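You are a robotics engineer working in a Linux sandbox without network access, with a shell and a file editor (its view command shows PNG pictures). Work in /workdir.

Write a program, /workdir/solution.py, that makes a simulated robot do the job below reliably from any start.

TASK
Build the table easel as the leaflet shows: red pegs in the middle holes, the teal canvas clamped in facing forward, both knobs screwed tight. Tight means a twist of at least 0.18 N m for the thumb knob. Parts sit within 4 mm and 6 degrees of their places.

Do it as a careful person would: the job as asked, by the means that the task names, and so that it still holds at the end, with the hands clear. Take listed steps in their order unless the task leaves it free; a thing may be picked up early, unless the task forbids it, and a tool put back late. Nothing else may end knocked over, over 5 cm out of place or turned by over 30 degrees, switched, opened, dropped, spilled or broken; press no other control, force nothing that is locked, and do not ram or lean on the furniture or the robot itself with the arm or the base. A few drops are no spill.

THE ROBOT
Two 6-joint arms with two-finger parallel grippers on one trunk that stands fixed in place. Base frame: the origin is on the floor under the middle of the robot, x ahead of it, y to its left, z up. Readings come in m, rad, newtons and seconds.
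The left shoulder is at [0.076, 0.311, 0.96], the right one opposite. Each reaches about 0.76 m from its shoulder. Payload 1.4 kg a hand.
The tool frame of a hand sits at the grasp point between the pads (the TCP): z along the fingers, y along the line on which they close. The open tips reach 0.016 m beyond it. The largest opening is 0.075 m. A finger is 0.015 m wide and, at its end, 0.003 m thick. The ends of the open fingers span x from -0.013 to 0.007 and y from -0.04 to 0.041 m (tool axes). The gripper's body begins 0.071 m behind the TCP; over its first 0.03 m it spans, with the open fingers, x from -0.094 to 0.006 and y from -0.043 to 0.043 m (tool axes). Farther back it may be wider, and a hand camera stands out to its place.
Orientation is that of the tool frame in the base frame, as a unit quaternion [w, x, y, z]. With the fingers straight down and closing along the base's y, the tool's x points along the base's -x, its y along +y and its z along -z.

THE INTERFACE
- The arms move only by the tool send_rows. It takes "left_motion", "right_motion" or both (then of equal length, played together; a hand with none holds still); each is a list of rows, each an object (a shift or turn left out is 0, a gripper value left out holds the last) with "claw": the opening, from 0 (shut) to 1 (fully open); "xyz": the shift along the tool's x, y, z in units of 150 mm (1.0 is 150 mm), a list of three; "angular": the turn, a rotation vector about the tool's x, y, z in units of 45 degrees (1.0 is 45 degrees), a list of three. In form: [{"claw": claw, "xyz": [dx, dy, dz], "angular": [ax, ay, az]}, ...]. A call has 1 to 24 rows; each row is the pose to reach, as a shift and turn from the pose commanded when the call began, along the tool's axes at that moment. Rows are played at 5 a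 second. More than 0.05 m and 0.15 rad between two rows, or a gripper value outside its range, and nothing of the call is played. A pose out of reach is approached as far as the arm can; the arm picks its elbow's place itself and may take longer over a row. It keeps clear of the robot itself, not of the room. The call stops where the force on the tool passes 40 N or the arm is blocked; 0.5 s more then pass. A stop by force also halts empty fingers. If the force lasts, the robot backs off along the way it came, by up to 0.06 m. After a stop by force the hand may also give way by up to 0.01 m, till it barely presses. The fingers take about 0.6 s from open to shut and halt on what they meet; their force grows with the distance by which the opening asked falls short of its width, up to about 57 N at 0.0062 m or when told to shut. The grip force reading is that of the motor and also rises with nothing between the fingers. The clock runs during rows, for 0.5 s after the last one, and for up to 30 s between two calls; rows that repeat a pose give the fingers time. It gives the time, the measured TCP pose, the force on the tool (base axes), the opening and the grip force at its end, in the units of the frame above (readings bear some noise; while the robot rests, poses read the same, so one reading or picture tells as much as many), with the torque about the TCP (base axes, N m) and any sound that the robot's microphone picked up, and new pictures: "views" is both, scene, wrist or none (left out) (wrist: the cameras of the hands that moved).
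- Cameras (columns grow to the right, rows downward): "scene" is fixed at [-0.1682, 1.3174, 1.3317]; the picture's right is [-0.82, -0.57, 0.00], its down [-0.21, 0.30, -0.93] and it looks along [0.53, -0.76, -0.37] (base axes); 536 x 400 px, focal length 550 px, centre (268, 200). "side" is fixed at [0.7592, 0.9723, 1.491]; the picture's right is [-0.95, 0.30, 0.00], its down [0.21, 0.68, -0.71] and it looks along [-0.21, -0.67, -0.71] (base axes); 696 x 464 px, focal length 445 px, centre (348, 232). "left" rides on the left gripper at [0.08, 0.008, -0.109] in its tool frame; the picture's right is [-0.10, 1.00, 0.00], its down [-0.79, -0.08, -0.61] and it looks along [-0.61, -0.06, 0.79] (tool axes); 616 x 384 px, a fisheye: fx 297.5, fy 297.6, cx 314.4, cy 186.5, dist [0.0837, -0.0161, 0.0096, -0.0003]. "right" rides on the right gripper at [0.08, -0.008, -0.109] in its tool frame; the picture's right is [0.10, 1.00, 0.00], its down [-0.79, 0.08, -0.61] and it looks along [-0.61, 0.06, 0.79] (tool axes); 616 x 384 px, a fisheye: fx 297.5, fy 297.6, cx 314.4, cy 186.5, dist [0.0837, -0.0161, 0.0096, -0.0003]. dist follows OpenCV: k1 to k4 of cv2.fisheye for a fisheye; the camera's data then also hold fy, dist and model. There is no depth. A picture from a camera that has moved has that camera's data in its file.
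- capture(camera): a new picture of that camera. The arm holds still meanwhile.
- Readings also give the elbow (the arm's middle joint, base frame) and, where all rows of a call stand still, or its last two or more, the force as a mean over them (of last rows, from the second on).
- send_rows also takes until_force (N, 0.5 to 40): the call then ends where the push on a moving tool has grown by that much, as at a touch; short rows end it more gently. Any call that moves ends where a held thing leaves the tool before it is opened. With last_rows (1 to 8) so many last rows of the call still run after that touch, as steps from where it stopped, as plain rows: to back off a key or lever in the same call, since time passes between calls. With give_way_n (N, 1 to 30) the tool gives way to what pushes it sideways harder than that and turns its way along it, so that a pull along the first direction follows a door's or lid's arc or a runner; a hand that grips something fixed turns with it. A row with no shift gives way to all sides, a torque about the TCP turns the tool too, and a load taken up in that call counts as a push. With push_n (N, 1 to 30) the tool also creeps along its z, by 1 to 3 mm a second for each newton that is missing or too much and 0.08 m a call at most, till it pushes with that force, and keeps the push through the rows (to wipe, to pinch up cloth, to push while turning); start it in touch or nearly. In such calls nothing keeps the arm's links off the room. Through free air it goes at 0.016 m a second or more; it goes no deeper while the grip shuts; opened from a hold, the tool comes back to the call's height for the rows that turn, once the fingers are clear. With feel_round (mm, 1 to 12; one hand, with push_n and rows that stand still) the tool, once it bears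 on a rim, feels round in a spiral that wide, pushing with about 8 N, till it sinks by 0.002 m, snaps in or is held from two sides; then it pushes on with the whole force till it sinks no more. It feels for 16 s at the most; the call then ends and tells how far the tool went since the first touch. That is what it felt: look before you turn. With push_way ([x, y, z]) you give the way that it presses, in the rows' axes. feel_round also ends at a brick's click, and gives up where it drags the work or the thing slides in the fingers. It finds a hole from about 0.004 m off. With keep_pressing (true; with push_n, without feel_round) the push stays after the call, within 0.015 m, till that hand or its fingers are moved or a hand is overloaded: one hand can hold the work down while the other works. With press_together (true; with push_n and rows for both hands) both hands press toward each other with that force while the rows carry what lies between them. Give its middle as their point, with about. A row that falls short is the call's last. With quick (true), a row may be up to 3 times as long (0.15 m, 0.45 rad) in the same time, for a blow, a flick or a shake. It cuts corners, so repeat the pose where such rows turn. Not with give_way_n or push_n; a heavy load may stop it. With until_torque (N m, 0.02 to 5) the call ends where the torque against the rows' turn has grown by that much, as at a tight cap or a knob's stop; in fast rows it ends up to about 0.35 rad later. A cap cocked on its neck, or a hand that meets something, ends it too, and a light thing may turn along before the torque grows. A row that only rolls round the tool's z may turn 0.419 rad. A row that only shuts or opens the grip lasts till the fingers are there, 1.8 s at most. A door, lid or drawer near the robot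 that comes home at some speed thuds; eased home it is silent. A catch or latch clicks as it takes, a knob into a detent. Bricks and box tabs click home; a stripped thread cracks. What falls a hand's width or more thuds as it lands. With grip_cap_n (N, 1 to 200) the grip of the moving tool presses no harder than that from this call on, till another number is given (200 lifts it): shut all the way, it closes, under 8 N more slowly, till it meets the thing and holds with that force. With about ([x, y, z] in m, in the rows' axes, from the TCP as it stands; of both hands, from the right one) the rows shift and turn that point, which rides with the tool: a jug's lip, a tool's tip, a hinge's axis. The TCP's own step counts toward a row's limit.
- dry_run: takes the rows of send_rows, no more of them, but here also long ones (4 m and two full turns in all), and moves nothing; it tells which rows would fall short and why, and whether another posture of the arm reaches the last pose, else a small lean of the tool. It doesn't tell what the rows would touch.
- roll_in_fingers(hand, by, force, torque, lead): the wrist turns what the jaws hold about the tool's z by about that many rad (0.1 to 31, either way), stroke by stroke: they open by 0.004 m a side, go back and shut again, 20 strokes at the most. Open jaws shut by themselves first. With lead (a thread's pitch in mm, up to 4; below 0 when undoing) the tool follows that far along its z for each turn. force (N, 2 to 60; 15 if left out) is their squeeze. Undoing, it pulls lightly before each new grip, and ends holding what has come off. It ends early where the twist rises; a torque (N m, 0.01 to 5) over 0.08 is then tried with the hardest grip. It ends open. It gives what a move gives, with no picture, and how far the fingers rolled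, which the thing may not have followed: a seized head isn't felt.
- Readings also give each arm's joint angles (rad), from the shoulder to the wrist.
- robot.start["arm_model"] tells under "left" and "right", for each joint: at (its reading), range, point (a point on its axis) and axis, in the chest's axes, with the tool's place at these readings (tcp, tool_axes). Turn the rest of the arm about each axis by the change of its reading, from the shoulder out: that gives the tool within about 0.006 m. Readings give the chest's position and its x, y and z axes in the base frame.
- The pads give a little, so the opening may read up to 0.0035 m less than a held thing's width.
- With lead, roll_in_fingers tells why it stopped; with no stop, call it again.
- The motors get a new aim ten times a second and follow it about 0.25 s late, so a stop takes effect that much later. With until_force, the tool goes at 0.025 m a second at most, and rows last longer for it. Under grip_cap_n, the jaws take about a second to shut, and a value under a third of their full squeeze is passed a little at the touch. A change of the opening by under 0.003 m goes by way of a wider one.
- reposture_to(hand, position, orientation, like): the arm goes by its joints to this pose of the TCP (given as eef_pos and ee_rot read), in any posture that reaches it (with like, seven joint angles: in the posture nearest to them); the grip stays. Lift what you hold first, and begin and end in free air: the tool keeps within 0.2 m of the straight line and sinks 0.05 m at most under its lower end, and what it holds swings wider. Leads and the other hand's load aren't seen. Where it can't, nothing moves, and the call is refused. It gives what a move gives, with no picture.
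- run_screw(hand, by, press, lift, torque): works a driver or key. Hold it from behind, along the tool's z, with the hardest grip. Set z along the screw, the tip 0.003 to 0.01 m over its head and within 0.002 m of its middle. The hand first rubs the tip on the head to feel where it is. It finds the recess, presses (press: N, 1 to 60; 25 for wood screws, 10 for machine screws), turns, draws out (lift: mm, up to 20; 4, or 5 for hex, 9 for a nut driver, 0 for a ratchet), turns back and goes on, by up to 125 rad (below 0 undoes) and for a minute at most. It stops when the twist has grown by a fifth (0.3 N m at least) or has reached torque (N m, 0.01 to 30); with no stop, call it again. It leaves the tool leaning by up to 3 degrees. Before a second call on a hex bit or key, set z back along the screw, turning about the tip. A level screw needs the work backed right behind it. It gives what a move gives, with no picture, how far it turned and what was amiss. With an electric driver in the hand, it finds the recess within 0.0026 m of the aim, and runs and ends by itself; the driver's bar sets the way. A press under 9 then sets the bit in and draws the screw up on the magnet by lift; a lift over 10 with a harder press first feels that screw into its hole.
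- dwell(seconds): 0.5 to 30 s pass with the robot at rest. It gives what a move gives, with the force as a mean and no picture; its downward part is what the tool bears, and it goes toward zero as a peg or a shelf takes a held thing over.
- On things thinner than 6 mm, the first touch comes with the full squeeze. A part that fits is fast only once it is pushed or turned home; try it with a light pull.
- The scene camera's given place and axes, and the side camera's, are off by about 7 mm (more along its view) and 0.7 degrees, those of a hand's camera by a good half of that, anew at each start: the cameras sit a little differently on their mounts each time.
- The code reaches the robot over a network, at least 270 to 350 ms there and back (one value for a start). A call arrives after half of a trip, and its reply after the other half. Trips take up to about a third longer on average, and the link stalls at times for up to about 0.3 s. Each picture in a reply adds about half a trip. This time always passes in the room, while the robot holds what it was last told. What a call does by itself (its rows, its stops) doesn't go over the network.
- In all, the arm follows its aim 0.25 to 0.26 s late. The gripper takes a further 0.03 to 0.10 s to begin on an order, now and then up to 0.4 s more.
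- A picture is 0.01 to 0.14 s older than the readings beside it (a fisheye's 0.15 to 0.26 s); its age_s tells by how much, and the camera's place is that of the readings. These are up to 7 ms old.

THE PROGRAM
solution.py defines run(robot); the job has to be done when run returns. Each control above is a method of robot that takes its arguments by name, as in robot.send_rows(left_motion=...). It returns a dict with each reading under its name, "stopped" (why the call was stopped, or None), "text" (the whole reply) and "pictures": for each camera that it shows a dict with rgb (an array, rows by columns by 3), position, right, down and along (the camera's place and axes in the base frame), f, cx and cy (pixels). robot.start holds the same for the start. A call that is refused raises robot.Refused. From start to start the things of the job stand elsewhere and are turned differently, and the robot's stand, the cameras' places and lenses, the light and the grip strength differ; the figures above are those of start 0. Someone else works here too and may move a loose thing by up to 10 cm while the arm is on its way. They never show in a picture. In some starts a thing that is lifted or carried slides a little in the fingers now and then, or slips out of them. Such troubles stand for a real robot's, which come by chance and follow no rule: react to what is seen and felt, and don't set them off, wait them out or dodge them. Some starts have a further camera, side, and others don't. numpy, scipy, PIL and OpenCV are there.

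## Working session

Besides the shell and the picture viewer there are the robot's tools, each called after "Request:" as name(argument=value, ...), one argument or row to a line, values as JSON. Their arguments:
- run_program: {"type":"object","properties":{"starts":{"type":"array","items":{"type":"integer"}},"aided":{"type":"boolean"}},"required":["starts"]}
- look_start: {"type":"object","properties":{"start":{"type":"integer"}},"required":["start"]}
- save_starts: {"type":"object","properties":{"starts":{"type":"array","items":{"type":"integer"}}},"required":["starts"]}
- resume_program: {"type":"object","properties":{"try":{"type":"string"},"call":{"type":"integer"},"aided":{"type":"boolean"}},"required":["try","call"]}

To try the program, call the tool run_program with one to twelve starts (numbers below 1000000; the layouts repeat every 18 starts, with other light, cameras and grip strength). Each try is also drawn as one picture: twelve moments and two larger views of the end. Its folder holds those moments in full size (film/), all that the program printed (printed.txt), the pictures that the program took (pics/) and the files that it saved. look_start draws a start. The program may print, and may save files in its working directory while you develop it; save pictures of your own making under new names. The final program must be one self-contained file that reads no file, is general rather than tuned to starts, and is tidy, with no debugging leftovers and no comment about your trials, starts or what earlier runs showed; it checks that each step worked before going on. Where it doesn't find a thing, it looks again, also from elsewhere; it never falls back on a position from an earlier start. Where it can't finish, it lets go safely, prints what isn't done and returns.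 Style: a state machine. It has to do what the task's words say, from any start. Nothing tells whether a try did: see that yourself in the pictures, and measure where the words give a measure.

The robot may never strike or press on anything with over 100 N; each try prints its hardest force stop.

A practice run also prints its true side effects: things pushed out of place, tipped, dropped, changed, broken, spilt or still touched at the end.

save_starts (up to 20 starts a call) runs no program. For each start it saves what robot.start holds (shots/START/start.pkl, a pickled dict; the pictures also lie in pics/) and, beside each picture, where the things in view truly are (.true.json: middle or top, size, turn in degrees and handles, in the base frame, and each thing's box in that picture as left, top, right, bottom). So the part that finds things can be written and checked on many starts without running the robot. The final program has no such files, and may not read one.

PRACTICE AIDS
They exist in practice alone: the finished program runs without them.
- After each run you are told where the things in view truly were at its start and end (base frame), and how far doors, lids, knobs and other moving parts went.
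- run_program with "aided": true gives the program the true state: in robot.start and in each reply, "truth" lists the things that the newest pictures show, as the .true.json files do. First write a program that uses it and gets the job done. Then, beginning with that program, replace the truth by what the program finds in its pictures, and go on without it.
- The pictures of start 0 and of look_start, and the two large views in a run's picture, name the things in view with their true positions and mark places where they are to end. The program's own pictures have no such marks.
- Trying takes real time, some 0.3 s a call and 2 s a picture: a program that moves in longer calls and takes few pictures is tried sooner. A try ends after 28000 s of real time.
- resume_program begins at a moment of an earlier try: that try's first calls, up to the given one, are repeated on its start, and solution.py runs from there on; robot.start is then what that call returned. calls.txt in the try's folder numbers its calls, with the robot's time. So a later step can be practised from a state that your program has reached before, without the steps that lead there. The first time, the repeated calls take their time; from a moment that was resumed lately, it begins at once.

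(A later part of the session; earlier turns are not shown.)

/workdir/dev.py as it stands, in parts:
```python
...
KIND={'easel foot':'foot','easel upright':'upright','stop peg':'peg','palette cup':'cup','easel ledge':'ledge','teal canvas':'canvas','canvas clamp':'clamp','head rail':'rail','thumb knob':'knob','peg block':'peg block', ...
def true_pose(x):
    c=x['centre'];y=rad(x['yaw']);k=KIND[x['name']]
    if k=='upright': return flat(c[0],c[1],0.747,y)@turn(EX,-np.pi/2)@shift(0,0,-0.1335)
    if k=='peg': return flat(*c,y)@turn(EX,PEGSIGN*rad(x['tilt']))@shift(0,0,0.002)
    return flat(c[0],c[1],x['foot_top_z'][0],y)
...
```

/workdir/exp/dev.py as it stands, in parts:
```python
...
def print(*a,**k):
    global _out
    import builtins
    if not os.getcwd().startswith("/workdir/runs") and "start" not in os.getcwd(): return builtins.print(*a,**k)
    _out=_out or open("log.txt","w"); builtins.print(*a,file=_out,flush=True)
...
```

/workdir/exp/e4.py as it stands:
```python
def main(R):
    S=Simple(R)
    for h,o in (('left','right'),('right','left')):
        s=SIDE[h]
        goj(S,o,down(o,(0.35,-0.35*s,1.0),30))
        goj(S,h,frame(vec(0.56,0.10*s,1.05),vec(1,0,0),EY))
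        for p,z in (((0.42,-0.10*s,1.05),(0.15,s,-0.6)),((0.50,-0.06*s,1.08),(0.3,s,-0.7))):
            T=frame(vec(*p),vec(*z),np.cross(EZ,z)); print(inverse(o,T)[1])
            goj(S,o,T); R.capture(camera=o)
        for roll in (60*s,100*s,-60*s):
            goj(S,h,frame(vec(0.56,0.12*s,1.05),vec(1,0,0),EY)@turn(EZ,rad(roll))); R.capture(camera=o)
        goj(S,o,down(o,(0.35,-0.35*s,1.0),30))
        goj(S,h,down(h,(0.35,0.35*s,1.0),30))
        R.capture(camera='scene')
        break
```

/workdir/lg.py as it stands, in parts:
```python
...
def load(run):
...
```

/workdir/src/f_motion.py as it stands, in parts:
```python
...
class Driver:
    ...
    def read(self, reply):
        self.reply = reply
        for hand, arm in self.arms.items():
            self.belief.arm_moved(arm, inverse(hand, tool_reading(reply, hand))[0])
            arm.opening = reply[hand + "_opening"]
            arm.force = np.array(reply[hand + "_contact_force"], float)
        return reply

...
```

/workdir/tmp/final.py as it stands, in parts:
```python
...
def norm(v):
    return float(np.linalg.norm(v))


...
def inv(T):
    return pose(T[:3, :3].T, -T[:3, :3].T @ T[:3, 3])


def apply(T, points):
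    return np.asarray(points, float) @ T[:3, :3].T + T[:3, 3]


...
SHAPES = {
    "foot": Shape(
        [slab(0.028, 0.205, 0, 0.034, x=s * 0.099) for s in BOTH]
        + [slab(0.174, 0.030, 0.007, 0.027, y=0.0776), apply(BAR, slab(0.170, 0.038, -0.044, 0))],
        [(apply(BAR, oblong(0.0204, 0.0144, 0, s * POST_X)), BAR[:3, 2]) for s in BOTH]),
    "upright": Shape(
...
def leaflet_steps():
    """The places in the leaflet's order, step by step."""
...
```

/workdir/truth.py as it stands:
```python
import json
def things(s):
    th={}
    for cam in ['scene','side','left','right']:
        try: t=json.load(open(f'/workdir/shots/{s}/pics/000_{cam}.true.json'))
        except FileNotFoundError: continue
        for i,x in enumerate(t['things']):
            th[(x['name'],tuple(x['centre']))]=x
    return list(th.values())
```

```bash
cd /workdir && cat src/f_motion.py; cat tmp/e4.py; cat tmp/pg2.py; ps aux | grep python | head
```

```text
from e_belief import *

# ---------------------------------------------------------------- keeping clear

FAR = 0.03
TRAVEL_GAP = 0.018
LINK_RADIUS = 0.042


class Trouble(Exception):
    """A step did not work; the text says what was seen or felt."""


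class Stopped(Trouble):
    """A move ended early: on a force, on a torque or because the arm was blocked."""


class Unsuited(Trouble):
    """The easel does not stand well for a step."""


def link_balls(places, ways):
    """Centres of balls that cover an arm: upper arm, bent forearm, wrist and the motor that stands out from it."""
    shares, hump = np.linspace(0, 1, 6)[:, None], vec(0, 0.1, 0.13, 0.09, 0.045, 0)[:, None]
    upper, fore = (places[..., k, None, :] * (1 - shares) + places[..., k + 1, None, :] * shares for k in (1, 2))
    fore = fore + hump * np.cross(places[..., 3:4, :] - places[..., 2:3, :], ways[..., 2:3, :])
    wrist = places[..., 4:5, :] + vec(0, 0.067)[:, None] * ways[..., 4:5, :]
    return np.concatenate([upper[..., 1:5, :], fore, wrist], -2)


def lowest(shape, poses):
    """How far the shape keeps above the table at each pose."""
    return (poses[:, 2, :3] @ shape.corners.T).min(1) + poses[:, 2, 3] - TABLE_Z


def hand_gaps(poses, opening, obstacles, on_table=False):
    """The least gap, up to FAR, of a hand at each of these poses. With on_table, the fingertips
    may come down to the table."""
    fingers = jaws(round(opening * 1000))
    gaps = [lowest(PALM, poses), lowest(CAMERA, poses), np.full(len(poses), FAR)]
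    tips = lowest(fingers, poses)
    gaps.append(np.where(tips > -0.0015, FAR, tips) if on_table else tips)
    gaps += [shape_gap(shape, poses, still, T, FAR)
             for shape in (fingers, PALM, CAMERA) for still, T in obstacles]
    return np.min(gaps, axis=0)


class Room:
    """What an arm has to keep clear of, with its opening and its load as (shape, pose in the
    tool)."""

    def __init__(self, arm, opening, obstacles, load=None, other=None):
        self.arm, self.opening, self.load = arm, opening, load
        self.obstacles, self.other = list(obstacles), other

    def gaps(self, Q, on_table=False):
        """The least gap, up to FAR, at each of these joint readings. With on_table, the
        fingertips and the load may come down to the table."""
        poses, *joints = self.arm.links(np.atleast_2d(Q))
        balls, trunk = link_balls(*joints), [(TRUNK, np.eye(4))]
        gaps = [hand_gaps(poses, self.opening, self.obstacles + trunk, on_table)]
        moving = [(shape, poses) for shape in (jaws(round(self.opening * 1000)), PALM, CAMERA)]
        if self.load:
            shape, where = self.load[0], poses @ self.load[1]
            moving.append((shape, where))
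            gaps += [shape_gap(shape, where, still, T, FAR) for still, T in self.obstacles + trunk]
            gaps += [] if on_table else [lowest(shape, where)]
        for still, T in self.obstacles:
            gaps.append(still.gap(apply(inv(T), balls), FAR + LINK_RADIUS).min(1) - LINK_RADIUS)
        if self.other:
            gaps += self.gaps_to_other_arm(moving, balls)
        return np.min(gaps, axis=0)

    def gaps_to_other_arm(self, moving, balls):
        extra = 0.012
        T, *joints = self.other.links(self.other.q)
        theirs, reach = link_balls(*joints), FAR + LINK_RADIUS + extra
        gaps = [np.linalg.norm(balls[:, :, None] - theirs, axis=3).min((1, 2)) - 2 * LINK_RADIUS]
        for shape, where in moving:
            local = (theirs - where[:, None, :3, 3]) @ where[:, :3, :3]
            gaps.append(shape.gap(local, reach).min(1) - LINK_RADIUS)
        for still in (jaws(round(self.other.opening * 1000)), PALM, CAMERA):
            gaps.append(still.gap(apply(inv(T), balls), reach).min(1) - LINK_RADIUS)
            gaps += [shape_gap(shape, where, still, T, FAR + extra) for shape, where in moving]
        return [gap - extra for gap in gaps]

    def route(self, start, goal, random, patience):
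        """Waypoints of a clear way between two postures, or None. Two trees of ways grow from
        the ends; near the ends, the way may be as tight as they are."""
        ends, widening = np.minimum(self.gaps([start, goal]) - 0.002, TRAVEL_GAP), 0.25

        def advance(a, b):
            """How far from a toward b the way is clear."""
            Q = np.linspace(a, b, 2 + int(joint_way(a, b) / 0.010))
            needed = np.minimum(np.minimum(ends[0] + widening * joint_way(Q, start),
                                           ends[1] + widening * joint_way(Q, goal)), TRAVEL_GAP)
            for first in range(1, len(Q), 16):
                tight = np.flatnonzero(self.gaps(Q[first:first + 16]) < needed[first:first + 16])
                if len(tight):
                    return Q[max(first + tight[0] - 2, 0)]
            return b

        if advance(start, goal) is goal:
            return [start, goal]
        trees = [[start]], [[goal]]
        for attempt in range(patience):
            mine, theirs = trees[attempt % 2], trees[1 - attempt % 2]
            widening = 0.25 / (1 + attempt / 40)
            way = mine[random.integers(len(mine)) * (random.random() < 0.7)]
            via = advance(way[-1], self.waypoint(way[-1], theirs[0][0], attempt, random))
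            if joint_way(via, way[-1]) < 0.015:
                continue
            mine.append(way + [via])
            for rest in (theirs[0], min(theirs, key=lambda w: joint_way(w[-1], via)))[len(theirs) == 1:]:
                if advance(via, rest[-1]) is rest[-1]:
                    way = mine[-1] + rest[::-1]
                    way, k = way[::-1] if attempt % 2 else way, 1
                    while k < len(way) - 1:
                        if advance(way[k - 1], way[k + 1]) is way[k + 1]:
                            del way[k]
                        else:
                            k += 1
                    return way
        return None

    def waypoint(self, near, far, attempt, random):
        """A posture worth trying on the way: raised, drawn back, and more random as attempts
        fail; now and then a short straight step, as out of a narrow place."""
        wild = min(attempt / 60, 1) * random.random()
        q = near + random.uniform(0, 0.6) ** 2 * (far - near) * (random.random() > wild)
        T = forward(self.arm.hand, q + random.normal(0, 0.02 + 0.3 * wild ** 2, 6))
        inward = unit((arm_base(self.arm.hand) - T[:3, 3]) * vec(1, 1, 0))
        T = moved(T, random.uniform(0, 0.4) ** 2 * EZ + random.uniform(0, 0.33) ** 2 * inward
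                  - random.uniform(0, 0.3) ** 2 * T[:3, 2] + random.normal(0, 0.06 * wild, 3))
        if wild > 0.8:
            T = forward(self.arm.hand, near)
            T = moved(T, 0.025 * random.choice([EZ, -T[:3, 2]]))
        return np.clip(inverse(self.arm.hand, T)[0], JOINT_LOW + vec(1, 1, 3, 1, 1, 1) / 10, JOINT_HIGH - 0.1)


def joint_way(a, b):
    """About how far the hand's farthest point travels between two postures."""
    return np.linalg.norm((a - b) * vec(0.55, 0.5, 0.4, 0.28, 0.22, 0.14), axis=-1)


# ---------------------------------------------------------------- moving the arms

# How far a joint's command has to lead before friction lets the joint follow.
STICTION = vec(4, 17, 13, 13, 10, 7) * 1e-3
SHAKE = STICTION * vec(1, 1, -1, 1, 1, 1)
STIFFNESS = vec(80, 80, 80, 10, 10, 10)
DROOP = vec(0, 1.5, 3.3, -1, 0, 0) * 1e-3
WEIGHT = {"upright": 0.4, "ledge": 1.1, "canvas": 0.6, "clamp": 0.5, "rail": 0.2}


def tool_reading(reply, hand):
    w, x, y, z = reply[hand + "_ee_rot"]
    return pose(Rotation.from_quat([x, y, z, w]).as_matrix(), reply[hand + "_eef_pos"])


def give(arm, Q, force, point):
    """By how much the commands must lead the joints for a point of the tool to exert this force."""
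    T, places, ways = arm.links(Q)
    levers = (T[..., :3, :] @ np.r_[point, 1])[..., None, :] - places
    return (ways * np.cross(levers, force)).sum(-1) / STIFFNESS


def shaken(Q, strength):
    """These postures with a small shake added, which keeps the joints from sticking."""
    return Q + (strength * (-1) ** np.arange(len(Q)))[:, None] * SHAKE


class Driver:
    """Moves the arms and takes pictures, and keeps the belief's readings up to date."""

    def __init__(self, robot):
        self.robot, start = robot, robot.start
        self.belief = Belief({hand: inv(tool_reading(start, hand)) @ camera_pose(start["pictures"][hand])
                              for hand in HANDS})
        self.arms = self.belief.arms
        self.read(start)
        for hand, arm in self.arms.items():
            arm.command, arm.lens = tool_reading(start, hand), Lens(start["pictures"][hand])
            arm.aim = arm.q

    def other(self, arm):
        return next(a for a in self.arms.values() if a is not arm)

    def read(self, reply):
        self.reply = reply
        for hand, arm in self.arms.items():
            self.belief.arm_moved(arm, inverse(hand, tool_reading(reply, hand))[0])
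            arm.opening = reply[hand + "_opening"]
            arm.force = np.array(reply[hand + "_contact_force"], float)
        return reply

    def picture(self, arm):
        return View(self.arms, arm.hand, self.robot.capture(camera=arm.hand)["pictures"][arm.hand])

    def room(self, arm, opening=None):
        """The arm's surroundings as they are believed to be now."""
        held = self.belief.held(arm)
        return Room(arm, arm.opening if opening is None else opening, self.belief.placed(without=[held]),
                    held and (held.shape, held.local), self.other(arm))

    def send(self, arm, poses, opening=None, **options):
        """Command these poses, one per row."""
        for first in range(0, len(poses), 24):
            rows = []
            for T in poses[first:first + 24]:
                step = inv(arm.command) @ T
                rows.append({"xyz": (step[:3, 3] / 0.15).tolist(),
                             "angular": (rotvec(step) / (np.pi / 4)).tolist()})
                if opening is not None:
                    rows[-1]["claw"] = float(np.clip(opening / FULL_OPENING, 0, 1))
            reply = self.read(self.robot.send_rows(**{arm.hand + "_motion": rows}, **options))
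            arm.command = T
            held = self.belief.held(arm)
            stop = reply["stopped"] or "out of reach" in reply["text"] and "the arm fell short of its way"
            if stop:
                self.resume(arm, reply)
            if held and opening is None and arm.opening < 0.004:
                raise Trouble(f"the jaws are empty: the {held.kind} has slipped out")
            if stop:
                raise Stopped(stop.split(";")[0])
        return reply

    def resume(self, arm, reply):
        """After a call that ended where it liked, command the pose at which the tool rests."""
        arm.command, arm.aim = tool_reading(reply, arm.hand), arm.q
        try:
            self.read(self.robot.reposture_to(hand=arm.hand, position=list(reply[arm.hand + "_eef_pos"]),
                                              orientation=list(reply[arm.hand + "_ee_rot"])))
        except self.robot.Refused:
            pass

    def play(self, arm, Q, **options):
        """Command these joint readings, one per row; steps that are too long are divided."""
        Q, held = np.array(Q) + arm.bias - DROOP, self.belief.held(arm)
        if held:
            Q += give(arm, Q, WEIGHT.get(held.kind, 0.0) * EZ, apply(held.local, held.shape.middle))
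        Q = np.clip(Q, JOINT_LOW - 0.02, JOINT_HIGH + 0.02)
        poses, last = [], arm.command
        for T in forward(arm.hand, Q):
            distance, angle = apart(last, T)
            n = 1 + int(max(distance / 0.048, angle / 0.145))
            poses += [blend(last, T, (k + 1) / n) for k in range(n)]
            last = T
        return self.send(arm, poses, **options)

    def paced(self, arm, way, speed):
        """Postures along these waypoints, one per row, at up to this speed and gently at the ends."""
        Q = np.vstack([np.linspace(a, b, 2 + int(joint_way(a, b) / 0.004)) for a, b in zip(way, way[1:])])
        T = forward(arm.hand, Q)
        cosines = (np.einsum("nij,nij->n", T[1:, :3, :3], T[:-1, :3, :3]) - 1) / 2
        rows = np.max([np.linalg.norm(np.diff(T[:, :3, 3], axis=0), axis=1) / (0.2 * speed),
                       np.arccos(np.clip(cosines, -1, 1)) / min(0.13, speed),
                       np.abs(np.diff(Q[:, 2])) / np.clip(0.15 * Q[1:, 2], 0.04, 0.2)], axis=0)
        rows = np.r_[0, np.cumsum(rows + 1e-9)]
        n = int(rows[-1] + 2.5)
        steps = np.minimum(np.minimum(np.arange(1, n + 1), np.arange(n, 0, -1)) / 2.5, 1)
        at = np.cumsum(steps) / steps.sum() * rows[-1]
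        return np.column_stack([np.interp(at, rows, joint) for joint in Q.T])

    def follow(self, arm, way, speed, **options):
        """Go along the waypoints, leading each joint by its friction."""
        Q = self.paced(arm, way, speed)
        lead, leads = np.zeros(6), []
        for step in np.diff(np.vstack([way[0], Q]), axis=0):
            lead = np.clip(lead + 4 * step, -0.7 * STICTION, 0.7 * STICTION)
            leads.append(lead)
        arm.aim = way[-1]
        return self.play(arm, np.vstack([Q + leads, Q[-1] + lead]), **options)

    def travel(self, arm, goal, speed=0.2, opening=None, patience=400):
        """Go to a posture along a clear way. If the arm is stopped, it steps back and tries
        once more, slowly."""
        widest = None if opening is None else max(opening, arm.opening)
        for last_try in (False, True):
            way = self.room(arm, opening=widest).route(arm.q, goal, self.belief.random, patience)
            if way is None:
                raise Trouble(f"no clear way for the {arm.hand} arm")
            arm.bias, arm.rests = np.zeros(6), 0
            try:
                self.follow(arm, way, 0.08 if last_try else speed, opening=opening)
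                return
            except Stopped:
                Q = np.vstack([way[0], self.paced(arm, way, 0.1)])
                here = np.argmin(joint_way(Q, arm.q))
                self.follow(arm, [arm.q, *Q[max(here - 4, 0):here + 1][::-1]], 0.08)
                if last_try:
                    raise

    def straight(self, arm, start, goal, count=None):
        """Postures that take the tool along a straight line."""
        count = count or 2 + int(apart(start, goal)[0] / 0.01)
        return arm.solve(np.array([blend(start, goal, s) for s in np.linspace(0, 1, count)]))[0]

    def line(self, arm, goal, speed=0.06, **options):
        return self.follow(arm, self.straight(arm, arm.tool(), goal), speed, **options)

    def glide(self, arm, goal, step=0.002, shake=1.3, push=None, **options):
        """Go straight to the goal in small, shaken steps, so that friction leaves little of a
        miss. push is a force and the point of the tool that is to exert it."""
        start = arm.tool(arm.aim)
        distance, angle = apart(start, goal)
        Q = self.straight(arm, start, goal, 2 + int(max(distance / step, angle / 0.02)))[1:]
        arm.aim, tail = Q[-1], shake * vec(1, 1, 0.9, 0.75, 0.55, 0)
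        Q = shaken(np.vstack([Q, np.tile(Q[-1], (6, 1))]), np.r_[np.full(len(Q), shake), tail])
        return self.play(arm, Q + (give(arm, Q, *push) if push else 0), **options)

    def hover(self, arm, goal, step=0.004):
        """Glide to a goal in free air, and make up from then on for the sag that shows there."""
        self.glide(arm, goal, step)
        arm.rests = min(arm.rests + 1, 4)
        arm.bias = arm.bias + (arm.aim - arm.q) / (arm.rests + 0.7)

    def relax(self, arm):
        """Stop pressing on whatever the tool touches."""
        arm.aim = arm.q
        self.play(arm, [arm.q, arm.q])

    def jaws_to(self, arm, opening, **options):
        return self.send(arm, [arm.command] * 2, opening, **options)
exec(open('/workdir/sv.py').read())
import builtins
np.set_printoptions(precision=3,suppress=True,formatter=None)
for run in sys.argv[1:]:
    B,V,th,st=survey_data(run)
    for v in V[:2]: B.seat_camera(v)
    print=lambda *a,**k:None
    miss=take_stock(B,V); builtins.print(run,miss, compare(B,th),[np.median(a.table_colours,0) for a in B.arms.values()],[len(a.table_colours) for a in B.arms.values()])
exec(open('/workdir/dev.py').read())
import glob
for run in sorted(glob.glob(sys.argv[1])):
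    PL=[p for p in sum(leaflet_steps(),[]) if p.kind=='peg']; n=0; S={0:[],1:[]}
    try: L=load(run)
    except Exception: continue
    for name,kw,r in L:
        if name in('note','start') or not isinstance(r,dict): continue
        n+=1
        Fs=[x for x in r.get('truth',[]) if KIND[x['name']]=='foot']
        if not Fs: continue
        T=true_pose(Fs[0])
        for x in r.get('truth',[]):
            if KIND[x['name']]=='peg':
                c=apply(inv(T),x['centre'])
                for i,P in enumerate(PL):
                    d=(apply(inv(P.local),c)-SHAPES['peg'].middle)*1e3
                    if norm(d)<20: S[i].append((n,d[2],x['tilt']))
    marks={}
    for l in open(run+'/log.txt'):
        w=l.split()
        if l.startswith('== SWEEP'): marks.setdefault(w[2]+w[3],int(w[5]))
        if l.startswith('== INSPECT'): marks.setdefault('end',int(w[5]))
    if 'end' not in marks: continue
    s=''
    for i in S:
        a=np.array(S[i]); s+=' |'
        for k in ('ledge4','canvas5','clamp6','knob8','knob9','cup10','end'):
            m=a[(a[:,0]>marks[k]-12)&(a[:,0]<marks[k]+12)]
            s+=' %4.1f'%m[:,1].mean() if len(m) else '    -'
        s+=' t%.0f'%a[-1,2]
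    print(run[5:8],run[14:],s,marks['knob9']-marks['knob8'],marks['cup10']-marks['knob9'])
agent     3130  0.0  0.0   4320  2636 ?        S    14:51   0:00 grep python
```

```bash
cd /workdir && export OMP_NUM_THREADS=1 OPENBLAS_NUM_THREADS=1 && time (PYTHONPATH=$PYTHONPATH:/workdir timeout 500 python3 tmp/e4.py 025_start148 025_start144 > tmp/o1.txt 2>&1 & PYTHONPATH=$PYTHONPATH:/workdir timeout 500 python3 tmp/e4.py 025_start158 025_start143 > tmp/o1b.txt 2>&1; wait); cat tmp/o1.txt tmp/o1b.txt
```

```text
025_start148 [] foo 0/0 upr 2/0 peg 3/2 cup 8/0 upr 2/1 peg 4/1 cup 2/0 led 2/0 can 1/0 cla 1/0 rai 2/1 kno 3/0 kno 3/0 can 2/0 peg 4/180 <<<< lea 5/3 [array([-0.032, -0.315,  5.768], dtype=float32), array([-0.203, -0.218,  5.852], dtype=float32)] [7, 7]
025_start144 [] foo 0/0 upr 2/0 peg 1/3 cup 3/0 upr 2/0 peg 5/0 cup 2/0 led 2/1 can 2/0 cla 3/0 rai 4/0 kno 7/0 kno 4/0 peg 4/180 <<<< can 2/0 lea 3/2 [array([-0.054, -0.281,  5.423], dtype=float32), array([-0.139, -0.248,  5.532], dtype=float32)] [7, 7]
025_start158 [] foo 0/0 upr 4/0 peg 3/1 cup 4/0 upr 5/0 peg 4/1 cup 6/0 led 6/1 can 1/0 cla 1/0 rai 2/0 kno 3/0 kno 1/0 peg 3/180 <<<< can 1/0 lea 2/2 [array([-0.177, -0.266,  5.504], dtype=float32), array([-0.229, -0.222,  5.487], dtype=float32)] [7, 7]
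025_start143 [] foo 0/0 upr 1/1 peg 4/1 cup 3/0 upr 1/1 peg 5/1 cup 5/0 led 1/0 can 3/0 cla 2/0 rai 3/0 kno 4/0 kno 4/0 peg 4/180 <<<< can 3/0 lea 3/2 [array([-0.15 , -0.239,  5.25 ], dtype=float32), array([-0.149, -0.22 ,  5.469], dtype=float32)] [7, 7]
real	0m37.647s
user	1m11.644s
sys	0m1.439s
```

```bash
cd /workdir && cat src/j_hands.py; cat dev.py; cat exp/stop2.py b.sh
```

```text
from i_stand import *

# ---------------------------------------------------------------- handling parts

ON_TABLE = vec(0.002, 0.002, 2e-4, 1e-3, 1e-3, 0.02)
IN_HAND = vec(0.0015, 0.0005, 0.0015, 0.012, 0.03, 0.012)
BUMPED = vec(0.001, 0.001, 0, 0, 0, 0.008)
LOST = 2
LIGHT = ("upright", "peg", "ledge", "clamp", "rail", "knob", "cup")


def table_points(belief, region):
    x, y = np.meshgrid(np.linspace(*region[:2], 16), np.linspace(*region[2:], 20))
    points = np.column_stack([x.ravel(), y.ravel(), np.full(x.size, TABLE_Z + 0.015)])
    return points[belief.table.depth(points) < 0] if belief.table else points


class Hands(Driver):
    """Looks at parts, picks them up, sets them down and slides the easel."""

    def __init__(self, robot):
        super().__init__(robot)
        self.planner, self.views = Planner(self.belief), {}

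    def look(self, arm, needed=None):
        """Take a picture, or two if nothing fits the first, and learn where the things near the
        camera are. Tells how well the needed body fits."""
        for _ in range(2):
            view = self.views[arm] = self.picture(arm)
            eye = self.belief.camera(view)[:3, 3]
            near = [b for b in self.belief.bodies if b is needed or norm(b.middle - eye) < 0.25 + 2 * b.shape.radius]
            fits = self.belief.observe(view, sorted(near, key=lambda b: (b.kind != "foot", -b.shape.radius)), needed)
            self.seen(arm, view, fits)  #D
            telling = [fit.quality for fit in fits.values() if fit.lines > 15]
            if len(telling) < 2 or np.median(telling) > NO_FIT:
                break
        return fits.get(needed)

    def lose(self, body, text):
        body.missed = LOST
        raise Trouble(f"the {body.kind} {text}")

    def cover(self, points, count, earlier=()):
        """Take up to so many pictures that between them show these points on the table, above
        all those that the earlier views do not show."""
        views, wanted, random = [], np.ones(len(points)), self.belief.random
        placed = self.belief.placed(self.arms.values())
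        for view in earlier:
            wanted *= 1 - 0.7 * shown(self.arms[view.hand], view.q, points, placed)
        enough = 0.12 * wanted.sum()
        for _ in range(count if len(points) else 0):
            options = []
            for arm in self.arms.values():
                room = self.room(arm)
                room.other = None
                for target in random.choice(points, 4, p=wanted / wanted.sum()):
                    options += [(shown(arm, q, points, placed), arm, q)
                                for q in vantages(arm, target, room, (0.17, 0.42), random)[:8]]
            for shows, arm, q in sorted(options, key=lambda option: -option[0] @ wanted)[:3]:
                try:
                    self.park(self.other(arm))
                    self.travel(arm, q, opening=None if self.belief.held(arm) else FULL_OPENING, patience=60)
                except Trouble:
                    continue
                self.look(arm)
                views.append(self.views[arm])
                wanted *= 1 - 0.9 * shows
                break
            if len(views) > 1 and wanted.sum() < enough:
                break
        return views

    def watch(self, arm, points, bodies, lines=(), shunned=()):
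        """Bring the arm's camera to a good look at two bodies, clear of the poses that the other
        hand is to go through. Tells whether it could."""
        other, room = self.other(arm), self.room(arm, FULL_OPENING)
        held = self.belief.held(other)
        room.obstacles += [(shape, T) for T in lines for shape in (jaws(40), PALM, CAMERA)]
        room.obstacles += [(held.shape, T @ held.local) for T in lines if held]
        postures = best_vantages(self.belief, arm, other, points, bodies, room)
        for q in [q for q in postures if all(joint_way(q, old) > 0.12 for old in shunned)][:6]:
            try:
                self.travel(arm, q, opening=None if self.belief.held(arm) else FULL_OPENING, patience=40)
                return True
            except Trouble:
                pass
        return False

    def views_of(self, arm, bodies, point, count=2):
        """Look at two bodies, near this point, from up to so many sides."""
        views = []
        for _ in range(count):
            if self.watch(arm, [point], bodies, shunned=[view.q for view in views]):
                self.look(arm, bodies[1])
                views.append(self.views[arm])
        return views

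    def park(self, arm):
        """Take the arm out to its side; if the other arm is in the way, that one goes first."""
        if joint_way(arm.q, parked(arm)) < 0.03:
            return
        try:
            self.travel(arm, parked(arm), patience=120)
        except Trouble:
            self.travel(self.other(arm), parked(self.other(arm)))
            self.travel(arm, parked(arm))

    def go(self, arm, T, **options):
        """Travel to a pose of the tool; the other arm makes way if it has to."""
        q = arm.solve(T)[0]
        alone = self.room(arm, FULL_OPENING)
        alone.obstacles = []
        way = np.linspace(arm.q, q, 12)
        near_other = alone.gaps(way, True)
        alone.other = None
        if (near_other < alone.gaps(way, True)).any():
            self.park(self.other(arm))
        self.travel(arm, q, **options)

    def withdraw(self, arm, up=EZ):
        """Take the hand straight away from the things round it."""
        T, room, best = arm.tool(), self.room(arm), None
        x, z = T[:3, 0], T[:3, 2]
        for way in (up, up - z, -z, x - z, -x - z, x, -x, 0.4 * x - z, -0.4 * x - z):
            for length in (0.03, 0.05):
                goal = moved(T, unit(way) * length)
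                Q, spare = arm.solve(np.array([blend(T, goal, s) for s in np.linspace(0, 1, 8)]))
                gaps = room.gaps(Q, True)
                worth = (min(room.gaps(Q[-1])[0], 0.02) + 3 * min(gaps.min() - min(gaps[0], 0.004), 0)
                         + 0.1 * min(spare.min() - 0.03, 0) - 0.05 * length)
                if best is None or worth > best[0]:
                    best = worth, goal
        arm.bias = np.zeros(6)
        self.line(arm, best[1], 0.05)

    def widest_opening(self, arm, q, width):
        """How far the jaws may open round something this wide, in this posture."""
        options = [opening_for(width, side) for side in (0.013, 0.010, 0.007)]
        gaps = [min(self.room(arm, o).gaps(q, True)[0], 0.008) for o in options]
        return options[np.argmax(np.round(gaps, 3))]

    def has_moved(self, body, view):
        """Whether the view shows a lying body plainly better somewhere else nearby; if so, it is put there."""
        belief, (x, y, _), reach = self.belief, body.middle, 0.11 + body.shape.radius
        with belief.lacking([body]):
            T = find(belief, [view], body.kind, (x - reach, x + reach, y - reach, y + reach))
            if T is None or norm(apply(T, body.shape.middle) - body.middle) < 0.008:
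                return False
            there, here = (support(belief, [view], body.kind, at, rest_doubt(body.kind, at)) for at in (T, body.pose))
        print("  moved?", body.kind, there, here, T[:3, 3] * 1e3)  #D
        if there[0] / (there[1] + 3) < max(here[0] / (here[1] + 3) + 0.12, GOOD_FIT):
            return False
        belief.put(body, None, T, rest_doubt(body.kind, T))
        learn_from(belief, [view], body)
        body.missed = 0
        return True

    def confirm(self, arm, body, least):
        """Look whether a body still lies where it did."""
        block = self.belief.block_under(body) if body.kind == "canvas" else None
        fit = self.look(arm, block or body)
        if fit.lines > 10 and fit.quality < 0.75 and body.parent is None and body.kind in LIGHT:
            if self.has_moved(body, self.views[arm]):
                raise Trouble(f"the {body.kind} has been moved")
        if fit.lines > (30 if block else 10) and fit.quality < least:
            self.lose(block or body, "is not where it was")
        return fit.quality

    def grip(self, body, hold):
        """Take hold of a body where it is."""
        arm, way, belief = hold.arm, hold.way, self.belief
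        if body.parent is None:
            belief.loosen(body, ON_TABLE * vec(1, 1, 0, 0, 0, 1))
        opening = self.widest_opening(arm, arm.solve(body.pose @ hold.T)[0], hold.opening(0))
        self.go(arm, moved(body.pose @ hold.T, LIFT * way), opening=opening)
        quality = self.confirm(arm, body, NO_FIT)
        self.hover(arm, moved(body.pose @ hold.T, 0.018 * way))
        self.confirm(arm, body, FAIR_FIT if quality < FAIR_FIT else 0.0)
        self.close_on(body, hold.arm, hold.T, hold.grasp.width, hold.skew)
        slid = (inv(body.pose @ hold.T) @ arm.tool())[:3, 3] * vec(1, 0, 1)
        belief.put(body, arm, arm.tool() @ inv(hold.grasp.T @ shift(*slid)), np.zeros(6))
        belief.loosen(body, IN_HAND, arm.tool())
        belief.loosen(body, (0, 0, 0, 0, 0, hold.skew / 3), shift(*arm.tool()[:3, 3]))

    def close_on(self, body, arm, tool, width, skew=0.0):
        """Glide to this pose on the body and shut the jaws; they have to meet it at this width."""
        for _ in range(3):
            self.glide(arm, body.pose @ tool, 0.004)
            miss = apart(arm.tool(), body.pose @ tool)[0]
            if miss < 0.002:
                break
        print("  grip miss", delta(body.pose @ tool, arm.tool()))  #D
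        if miss > 0.006:
            raise Trouble(f"the fingers stop {miss * 1000:.0f} mm from their place on the {body.kind}")
        before = arm.opening
        self.jaws_to(arm, 0.0)
        shut = arm.opening
        print("  opening %.1f" % (shut * 1e3))  #D
        if not -0.004 < shut - width < 0.002 + 0.015 * abs(skew):
            self.jaws_to(arm, before)
            self.lose(body, f"should hold the jaws {width * 1000:.0f} mm apart, but they shut to {shut * 1000:.0f} mm")

    def pick(self, body, hold):
        """Grip a body and lift it. The canvas takes its block along as it turns into the jaws."""
        block = self.belief.block_under(body) if body.kind == "canvas" else None
        offset = block and inv(body.pose) @ block.pose
        self.grip(body, hold)
        if block:
            self.belief.put(block, None, laid_flat(block, body.pose @ offset), ON_TABLE * vec(2, 2, 1, 1, 1, 3))
        before = body.local  #D
        start = hold.arm.tool()
        self.line(hold.arm, moved(start, LIFT * EZ))
        fit = self.look(hold.arm, body)
        print("  in hand change", delta(before, body.local))  #D
        if fit.lines > 25 and fit.quality < NO_FIT + 0.1:
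            self.glide(hold.arm, start, 0.004)
            self.let_go(body, None, body.last_rest, ON_TABLE)
            self.withdraw(hold.arm)
            self.lose(body, "does not sit in the fingers as it should")

    def as_held(self, body):
        """The hold in which the body now truly sits."""
        return Hold(body.parent, Grasp(inv(body.local), body.parent.opening + 0.001, 0.0), np.eye(4), 1.0)

    def let_go(self, body, parent, T, doubt):
        arm = body.parent
        self.relax(arm)
        self.belief.put(body, parent, T, doubt)
        self.jaws_to(arm, self.widest_opening(arm, arm.q, arm.opening))
        arm.bias = np.zeros(6)

    def set_down(self, body, spot):
        arm, grasp = body.parent, self.as_held(body).grasp
        tools = [moved(spot, rise * EZ) @ hold.T for rise in (0, 0.003, 0.006)
                 for hold in self.planner.picks(body, moved(spot, rise * EZ), choices=[grasp], arms=[arm])
                 if abs((spot @ hold.T)[2, 1]) < 0.2]
        if not tools:
            raise Trouble(f"the {body.kind} cannot be set down as it is held")
        self.go(arm, moved(tools[0], 0.03 * EZ), speed=0.15)
        self.look(arm, body)
        self.hover(arm, moved(tools[0], 0.008 * EZ))
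        self.glide(arm, moved(tools[0], -0.002 * EZ))
        self.let_go(body, None, laid_flat(body, body.pose), ON_TABLE)
        self.withdraw(arm)
        fit = self.look(arm, body)
        if fit.lines > 10 and fit.quality < NO_FIT:
            body.missed = LOST

    def drag(self, foot, hold, T):
        """Move the held foot toward T, and pull the harder next time the more it lags. Tells the lag."""
        arm = hold.arm
        self.follow(arm, self.straight(arm, arm.tool(arm.aim), T @ hold.T, 4), 0.06)
        arm.bias = arm.bias + 0.7 * np.clip(arm.aim - arm.q, -0.04, 0.04)
        print("  slid", delta(T, foot.pose), arm.bias * 1e3)  #D
        return apart(T, foot.pose)[0]

    def slide(self, foot, hold, path):
        """Take hold of the easel's foot and slide it along the table through these poses."""
        arm = hold.arm
        self.park(self.other(arm))
        self.grip(foot, hold)
        try:
            for T in path[1:] + path[-1:]:
                if not any(self.drag(foot, hold, T) < 0.013 for _ in range(3)):
                    break
        finally:
            self.let_go(foot, None, laid_flat(foot, foot.pose), ON_TABLE * vec(2, 2, 1, 1, 1, 2))
        self.withdraw(arm)
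        self.look(arm, foot)
        print("  easel at", delta(path[-1], foot.pose))  #D
# offline helpers that work with the real modules
import sys; sys.path.insert(0,'/workdir/src')
from lg import *
import glob,os
import re
for _f in sorted(glob.glob('/workdir/src/*.py')): exec(compile(re.sub(r'^from [a-z]_\w+ import \*','',open(_f).read(),flags=re.M),_f,'exec'))
from truth import things
import time
import time as _time
KIND={'easel foot':'foot','easel upright':'upright','stop peg':'peg','palette cup':'cup','easel ledge':'ledge','teal canvas':'canvas','canvas clamp':'clamp','head rail':'rail','thumb knob':'knob','peg block':'peg block','canvas block':'canvas block','easel leaflet':'leaflet'}
def true_pose(x):
    c=x['centre'];y=rad(x['yaw']);k=KIND[x['name']]
    if k=='upright': return flat(c[0],c[1],0.747,y)@turn(EX,-np.pi/2)@shift(0,0,-0.1335)
    if k=='peg': return flat(*c,y)@turn(EX,PEGSIGN*rad(x['tilt']))@shift(0,0,0.002)
    return flat(c[0],c[1],x['foot_top_z'][0],y)
PEGSIGN=-1
def pic(p): return {**p,'rgb':img(p)[:,:,::-1]} if 'png' in p else p
def overlay(B,view,s=2,bodies=None,box=None,gamma=0.75,fingers=False,none=False):
    im=cv2.resize((255*(view.image[:,:,::-1]/255).clip(0,1)**gamma).astype(np.uint8),None,fx=s,fy=s,interpolation=cv2.INTER_CUBIC)
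    C=B.camera(view); eye=C[:3,3]
    items=[(b.shape,b.pose,B.scenery(view,b)) for b in (bodies or B.bodies)]
    if none: items=[]
    if fingers: items+=[(sh,T,[]) for sh,T in B.arms[view.hand].gripper()]
    for sh,T,oth in items:
        k,P,_,_=sh.edges_seen_from(apply(inv(T),eye)); P=P[~sh.hides(apply(inv(T),eye),sh.points[k],-0.0003)]; P=apply(T,P); P=P[~hidden(eye,P,oth,0)]
        Pc=apply(inv(C),P); Pc=Pc[Pc[:,2]>0.01]
        for u in (view.project(Pc)+.5)*s-.5:
            if 0<=u[0]<im.shape[1]-1 and 0<=u[1]<im.shape[0]-1: cv2.circle(im,(int(round(u[0])),int(round(u[1]))),1 if s>2.5 else 0,(255,255,0),-1)
    if box: im=im[int(box[1]*s):int(box[3]*s),int(box[0]*s):int(box[2]*s)]
    return im
def start_belief(r):
    B=Belief({h:inv(meas(r,h))@camera_pose(r['pictures'][h]) for h in HANDS})
    for h in HANDS: B.arms[h].q=inverse(h,meas(r,h))[0]
    return B
def view_of(B,h,p):
    a=B.arms[h]; a.__dict__.setdefault('table_colours',[]); return View(B.arms,h,pic(p))
exec(open('/workdir/exp/dev.py').read())
import functools
@functools.lru_cache(3)
def looks(run):
    """(call index, hand, picture, belief after the look)"""
    out=[]; last=None
    for name,kw,r in load(run):
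        if name=='capture': last=(kw['camera'],r['pictures'][kw['camera']])
        if name=='note' and kw['what']=='state' and last: out.append((r[0],*last,r[1])); last=None
    return out
def scene_at(item):
    n,h,p,st=item; B=thaw(st); return B,view_of(B,h,p)
def film(run,calls,s=1.25,cols=2,out='tmp/a.png',box=None,raw=False):
    ims=[]
    for it in looks(run):
        if it[0] in calls:
            B,v=scene_at(it); bx=box[it[0]] if isinstance(box,dict) else box
            im=np.ascontiguousarray(overlay(B,v,s,box=bx,none=raw))
            cv2.putText(im,'%d %s'%(it[0],it[1]),(5,20),0,0.6,(0,255,255),2); ims.append(im)
    sheet(ims,cols,out)
def closeups(runs,kind,point,size=0.03,n=6,px=300,out='tmp/a.png',cols=6,cond=None,lines=True,gamma=0.75):
    """the nearest unhidden views of a point of a part, as virtual pinhole crops"""
    C_=[]
    for run in runs:
        for it in looks(run):
            B=thaw(it[3]); a=B.arms[it[1]]; v=a.lens; C=a.tool()@a.camera_in_tool()
            for b in B.all(kind):
                P=apply(b.pose,point); c=apply(inv(C),P)
                if c[2]<0.02 or not v.inside(v.project(c),25) or hidden(C[:3,3],P[None],[(o.shape,o.pose) for o in B.bodies if o is not b],0.003)[0]: continue
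                d=unit(apply(inv(b.pose),C[:3,3])-point)
                if cond and not cond(b,d): continue
                C_.append((norm(c),d,run,it,B.bodies.index(b)))
    C_.sort(key=lambda x:x[0]); ch=[]
    for c in C_:
        if all(norm(c[1]-o[1])>0.2 for o in ch): ch.append(c)
    ims=[]
    for dist,d,run,it,k in ch[:n]:
        B,v=scene_at(it); b=B.bodies[k]; C=B.camera(v); eye=C[:3,3]; P=apply(b.pose,point)
        F=frame(eye,P-eye,-b.pose[:3,2] if abs(d[2])<0.9 else b.pose[:3,1]); u=(np.arange(px)-px/2+.5)/px*size
        G=np.dstack([*np.meshgrid(u,u),np.full((px,px),dist)])
        im=sample(np.array(pic(it[2])['rgb'],np.float32),v.project(apply(inv(C)@F,G)),cv2.INTER_LANCZOS4); im=np.ascontiguousarray((255*(im[:,:,::-1]/255).clip(0,1)**gamma).astype(np.uint8))
        if lines:
            kk,Q,_,_=b.shape.edges_seen_from(apply(inv(b.pose),eye)); Q=Q[~b.shape.hides(apply(inv(b.pose),eye),b.shape.points[kk],-0.0003)]; Q=apply(inv(F)@b.pose,Q)
            for x,y in Q[:,:2]/Q[:,2:]*dist/size*px+px/2: cv2.circle(im,(int(x),int(y)),1,(255,255,0),-1)
        cv2.putText(im,'%s %d d%.0f'%(run[5:],it[0],dist*1e3),(3,12),0,0.4,(0,255,255)); ims.append(im)
    sheet(ims,cols,out)
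Arm.recent={}
def jobs(run): return [r for name,kw,r in load(run) if name=='note' and kw['what']=='job']
def job_at(run,call,state=None):
    it=[j for j in jobs(run) if j[0]==call and state in (None,j[1])][-1]; return thaw(it[2])
def job_from(B):
    J=Job.__new__(Job); J.hands=Hands.__new__(Hands); J.belief=J.hands.belief=B; J.planner=J.hands.planner=Planner(B); J.arms=J.hands.arms=B.arms
    J.steps=leaflet_steps(); J.places=sum(J.steps,[]); J.place=J.places[0]; J.count=collections.Counter(); J.shunned=[]; J.keep_out=[]; J.obstacle=None; return J
_T0=_time.time()
STOP=lambda job,state: _time.time()-_T0>7200 or sum(v for k,v in job.count.items() if k[0]=='troubles')>14
#!/bin/bash
cd /workdir; python3 build.py src/*.py exp/logger.py exp/dev.py exp/job.py $@
```

```bash
cd /workdir && export OMP_NUM_THREADS=1 OPENBLAS_NUM_THREADS=1 && grep -n "^==" runs/025_start147/log.txt | sed -n 1,200p | awk '{print $1,$2,$3,$4,$5,$6,$7,$8}' | grep -n -E "rail|knob" | head -30
cat > tmp/e7.py <<'EOF'
exec(open('/workdir/dev.py').read())
run=sys.argv[1]; lo,hi=int(sys.argv[2]),int(sys.argv[3])
PL=[p for p in sum(leaflet_steps(),[]) if p.kind=='peg']; n=0
for name,kw,r in load(run):
    if name in('note','start') or not isinstance(r,dict): continue
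    n+=1
    if not lo<=n<=hi: continue
    Fs=[x for x in r.get('truth',[]) if KIND[x['name']]=='foot']
    if not Fs: continue
    T=true_pose(Fs[0]); s=''
    for x in r.get('truth',[]):
        if KIND[x['name']]=='peg':
            c=apply(inv(T),x['centre'])
            for i,P in enumerate(PL):
                d=(apply(inv(P.local),c)-SHAPES['peg'].middle)*1e3
                if norm(d)<30: s+=' p%d %.1f t%.0f'%(i,d[2],x['tilt'])
        if KIND[x['name']] in('ledge','upright'): s+=' %s %s t%.0f'%(KIND[x['name']][:3],np.round(apply(inv(T),x['centre'])*1e3),x['tilt'])
    print(n,name[:5],'foot %.0f %.0f %.0f t%.0f'%(Fs[0]['centre'][0]*1e3,Fs[0]['centre'][1]*1e3,Fs[0]['yaw'],Fs[0]['tilt']),s)
EOF
```

```text
66:505:== SWEEP rail 7 call 398 t 857
67:507:== CHOOSE rail 7 call 398 t 857
68:509:== FETCH rail 7 call 398 t 857
69:518:== FIT rail 7 call 408 t 882
70:540:== CHOOSE rail 7 call 432 t 928
71:542:== CHECK rail 7 call 432 t 928
72:545:== CHOOSE rail 7 call 432 t 928
73:547:== SWEEP knob 8 call 432 t 928
74:549:== CHOOSE knob 8 call 432 t 928
75:551:== FETCH knob 8 call 432 t 928
76:562:== FIT knob 8 call 443 t 956
77:579:== CHOOSE knob 8 call 464 t 998
78:581:== TIGHTEN knob 8 call 464 t 998
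79:656:== CHOOSE knob 8 call 615 t 1372
80:658:== SWEEP knob 9 call 615 t 1372
81:660:== CHOOSE knob 9 call 615 t 1372
82:662:== FETCH knob 9 call 615 t 1372
83:682:== FIT knob 9 call 623 t 1388
84:701:== CHOOSE knob 9 call 645 t 1438
85:703:== TIGHTEN knob 9 call 645 t 1438
86:785:== CHOOSE knob 9 call 794 t 1790
```

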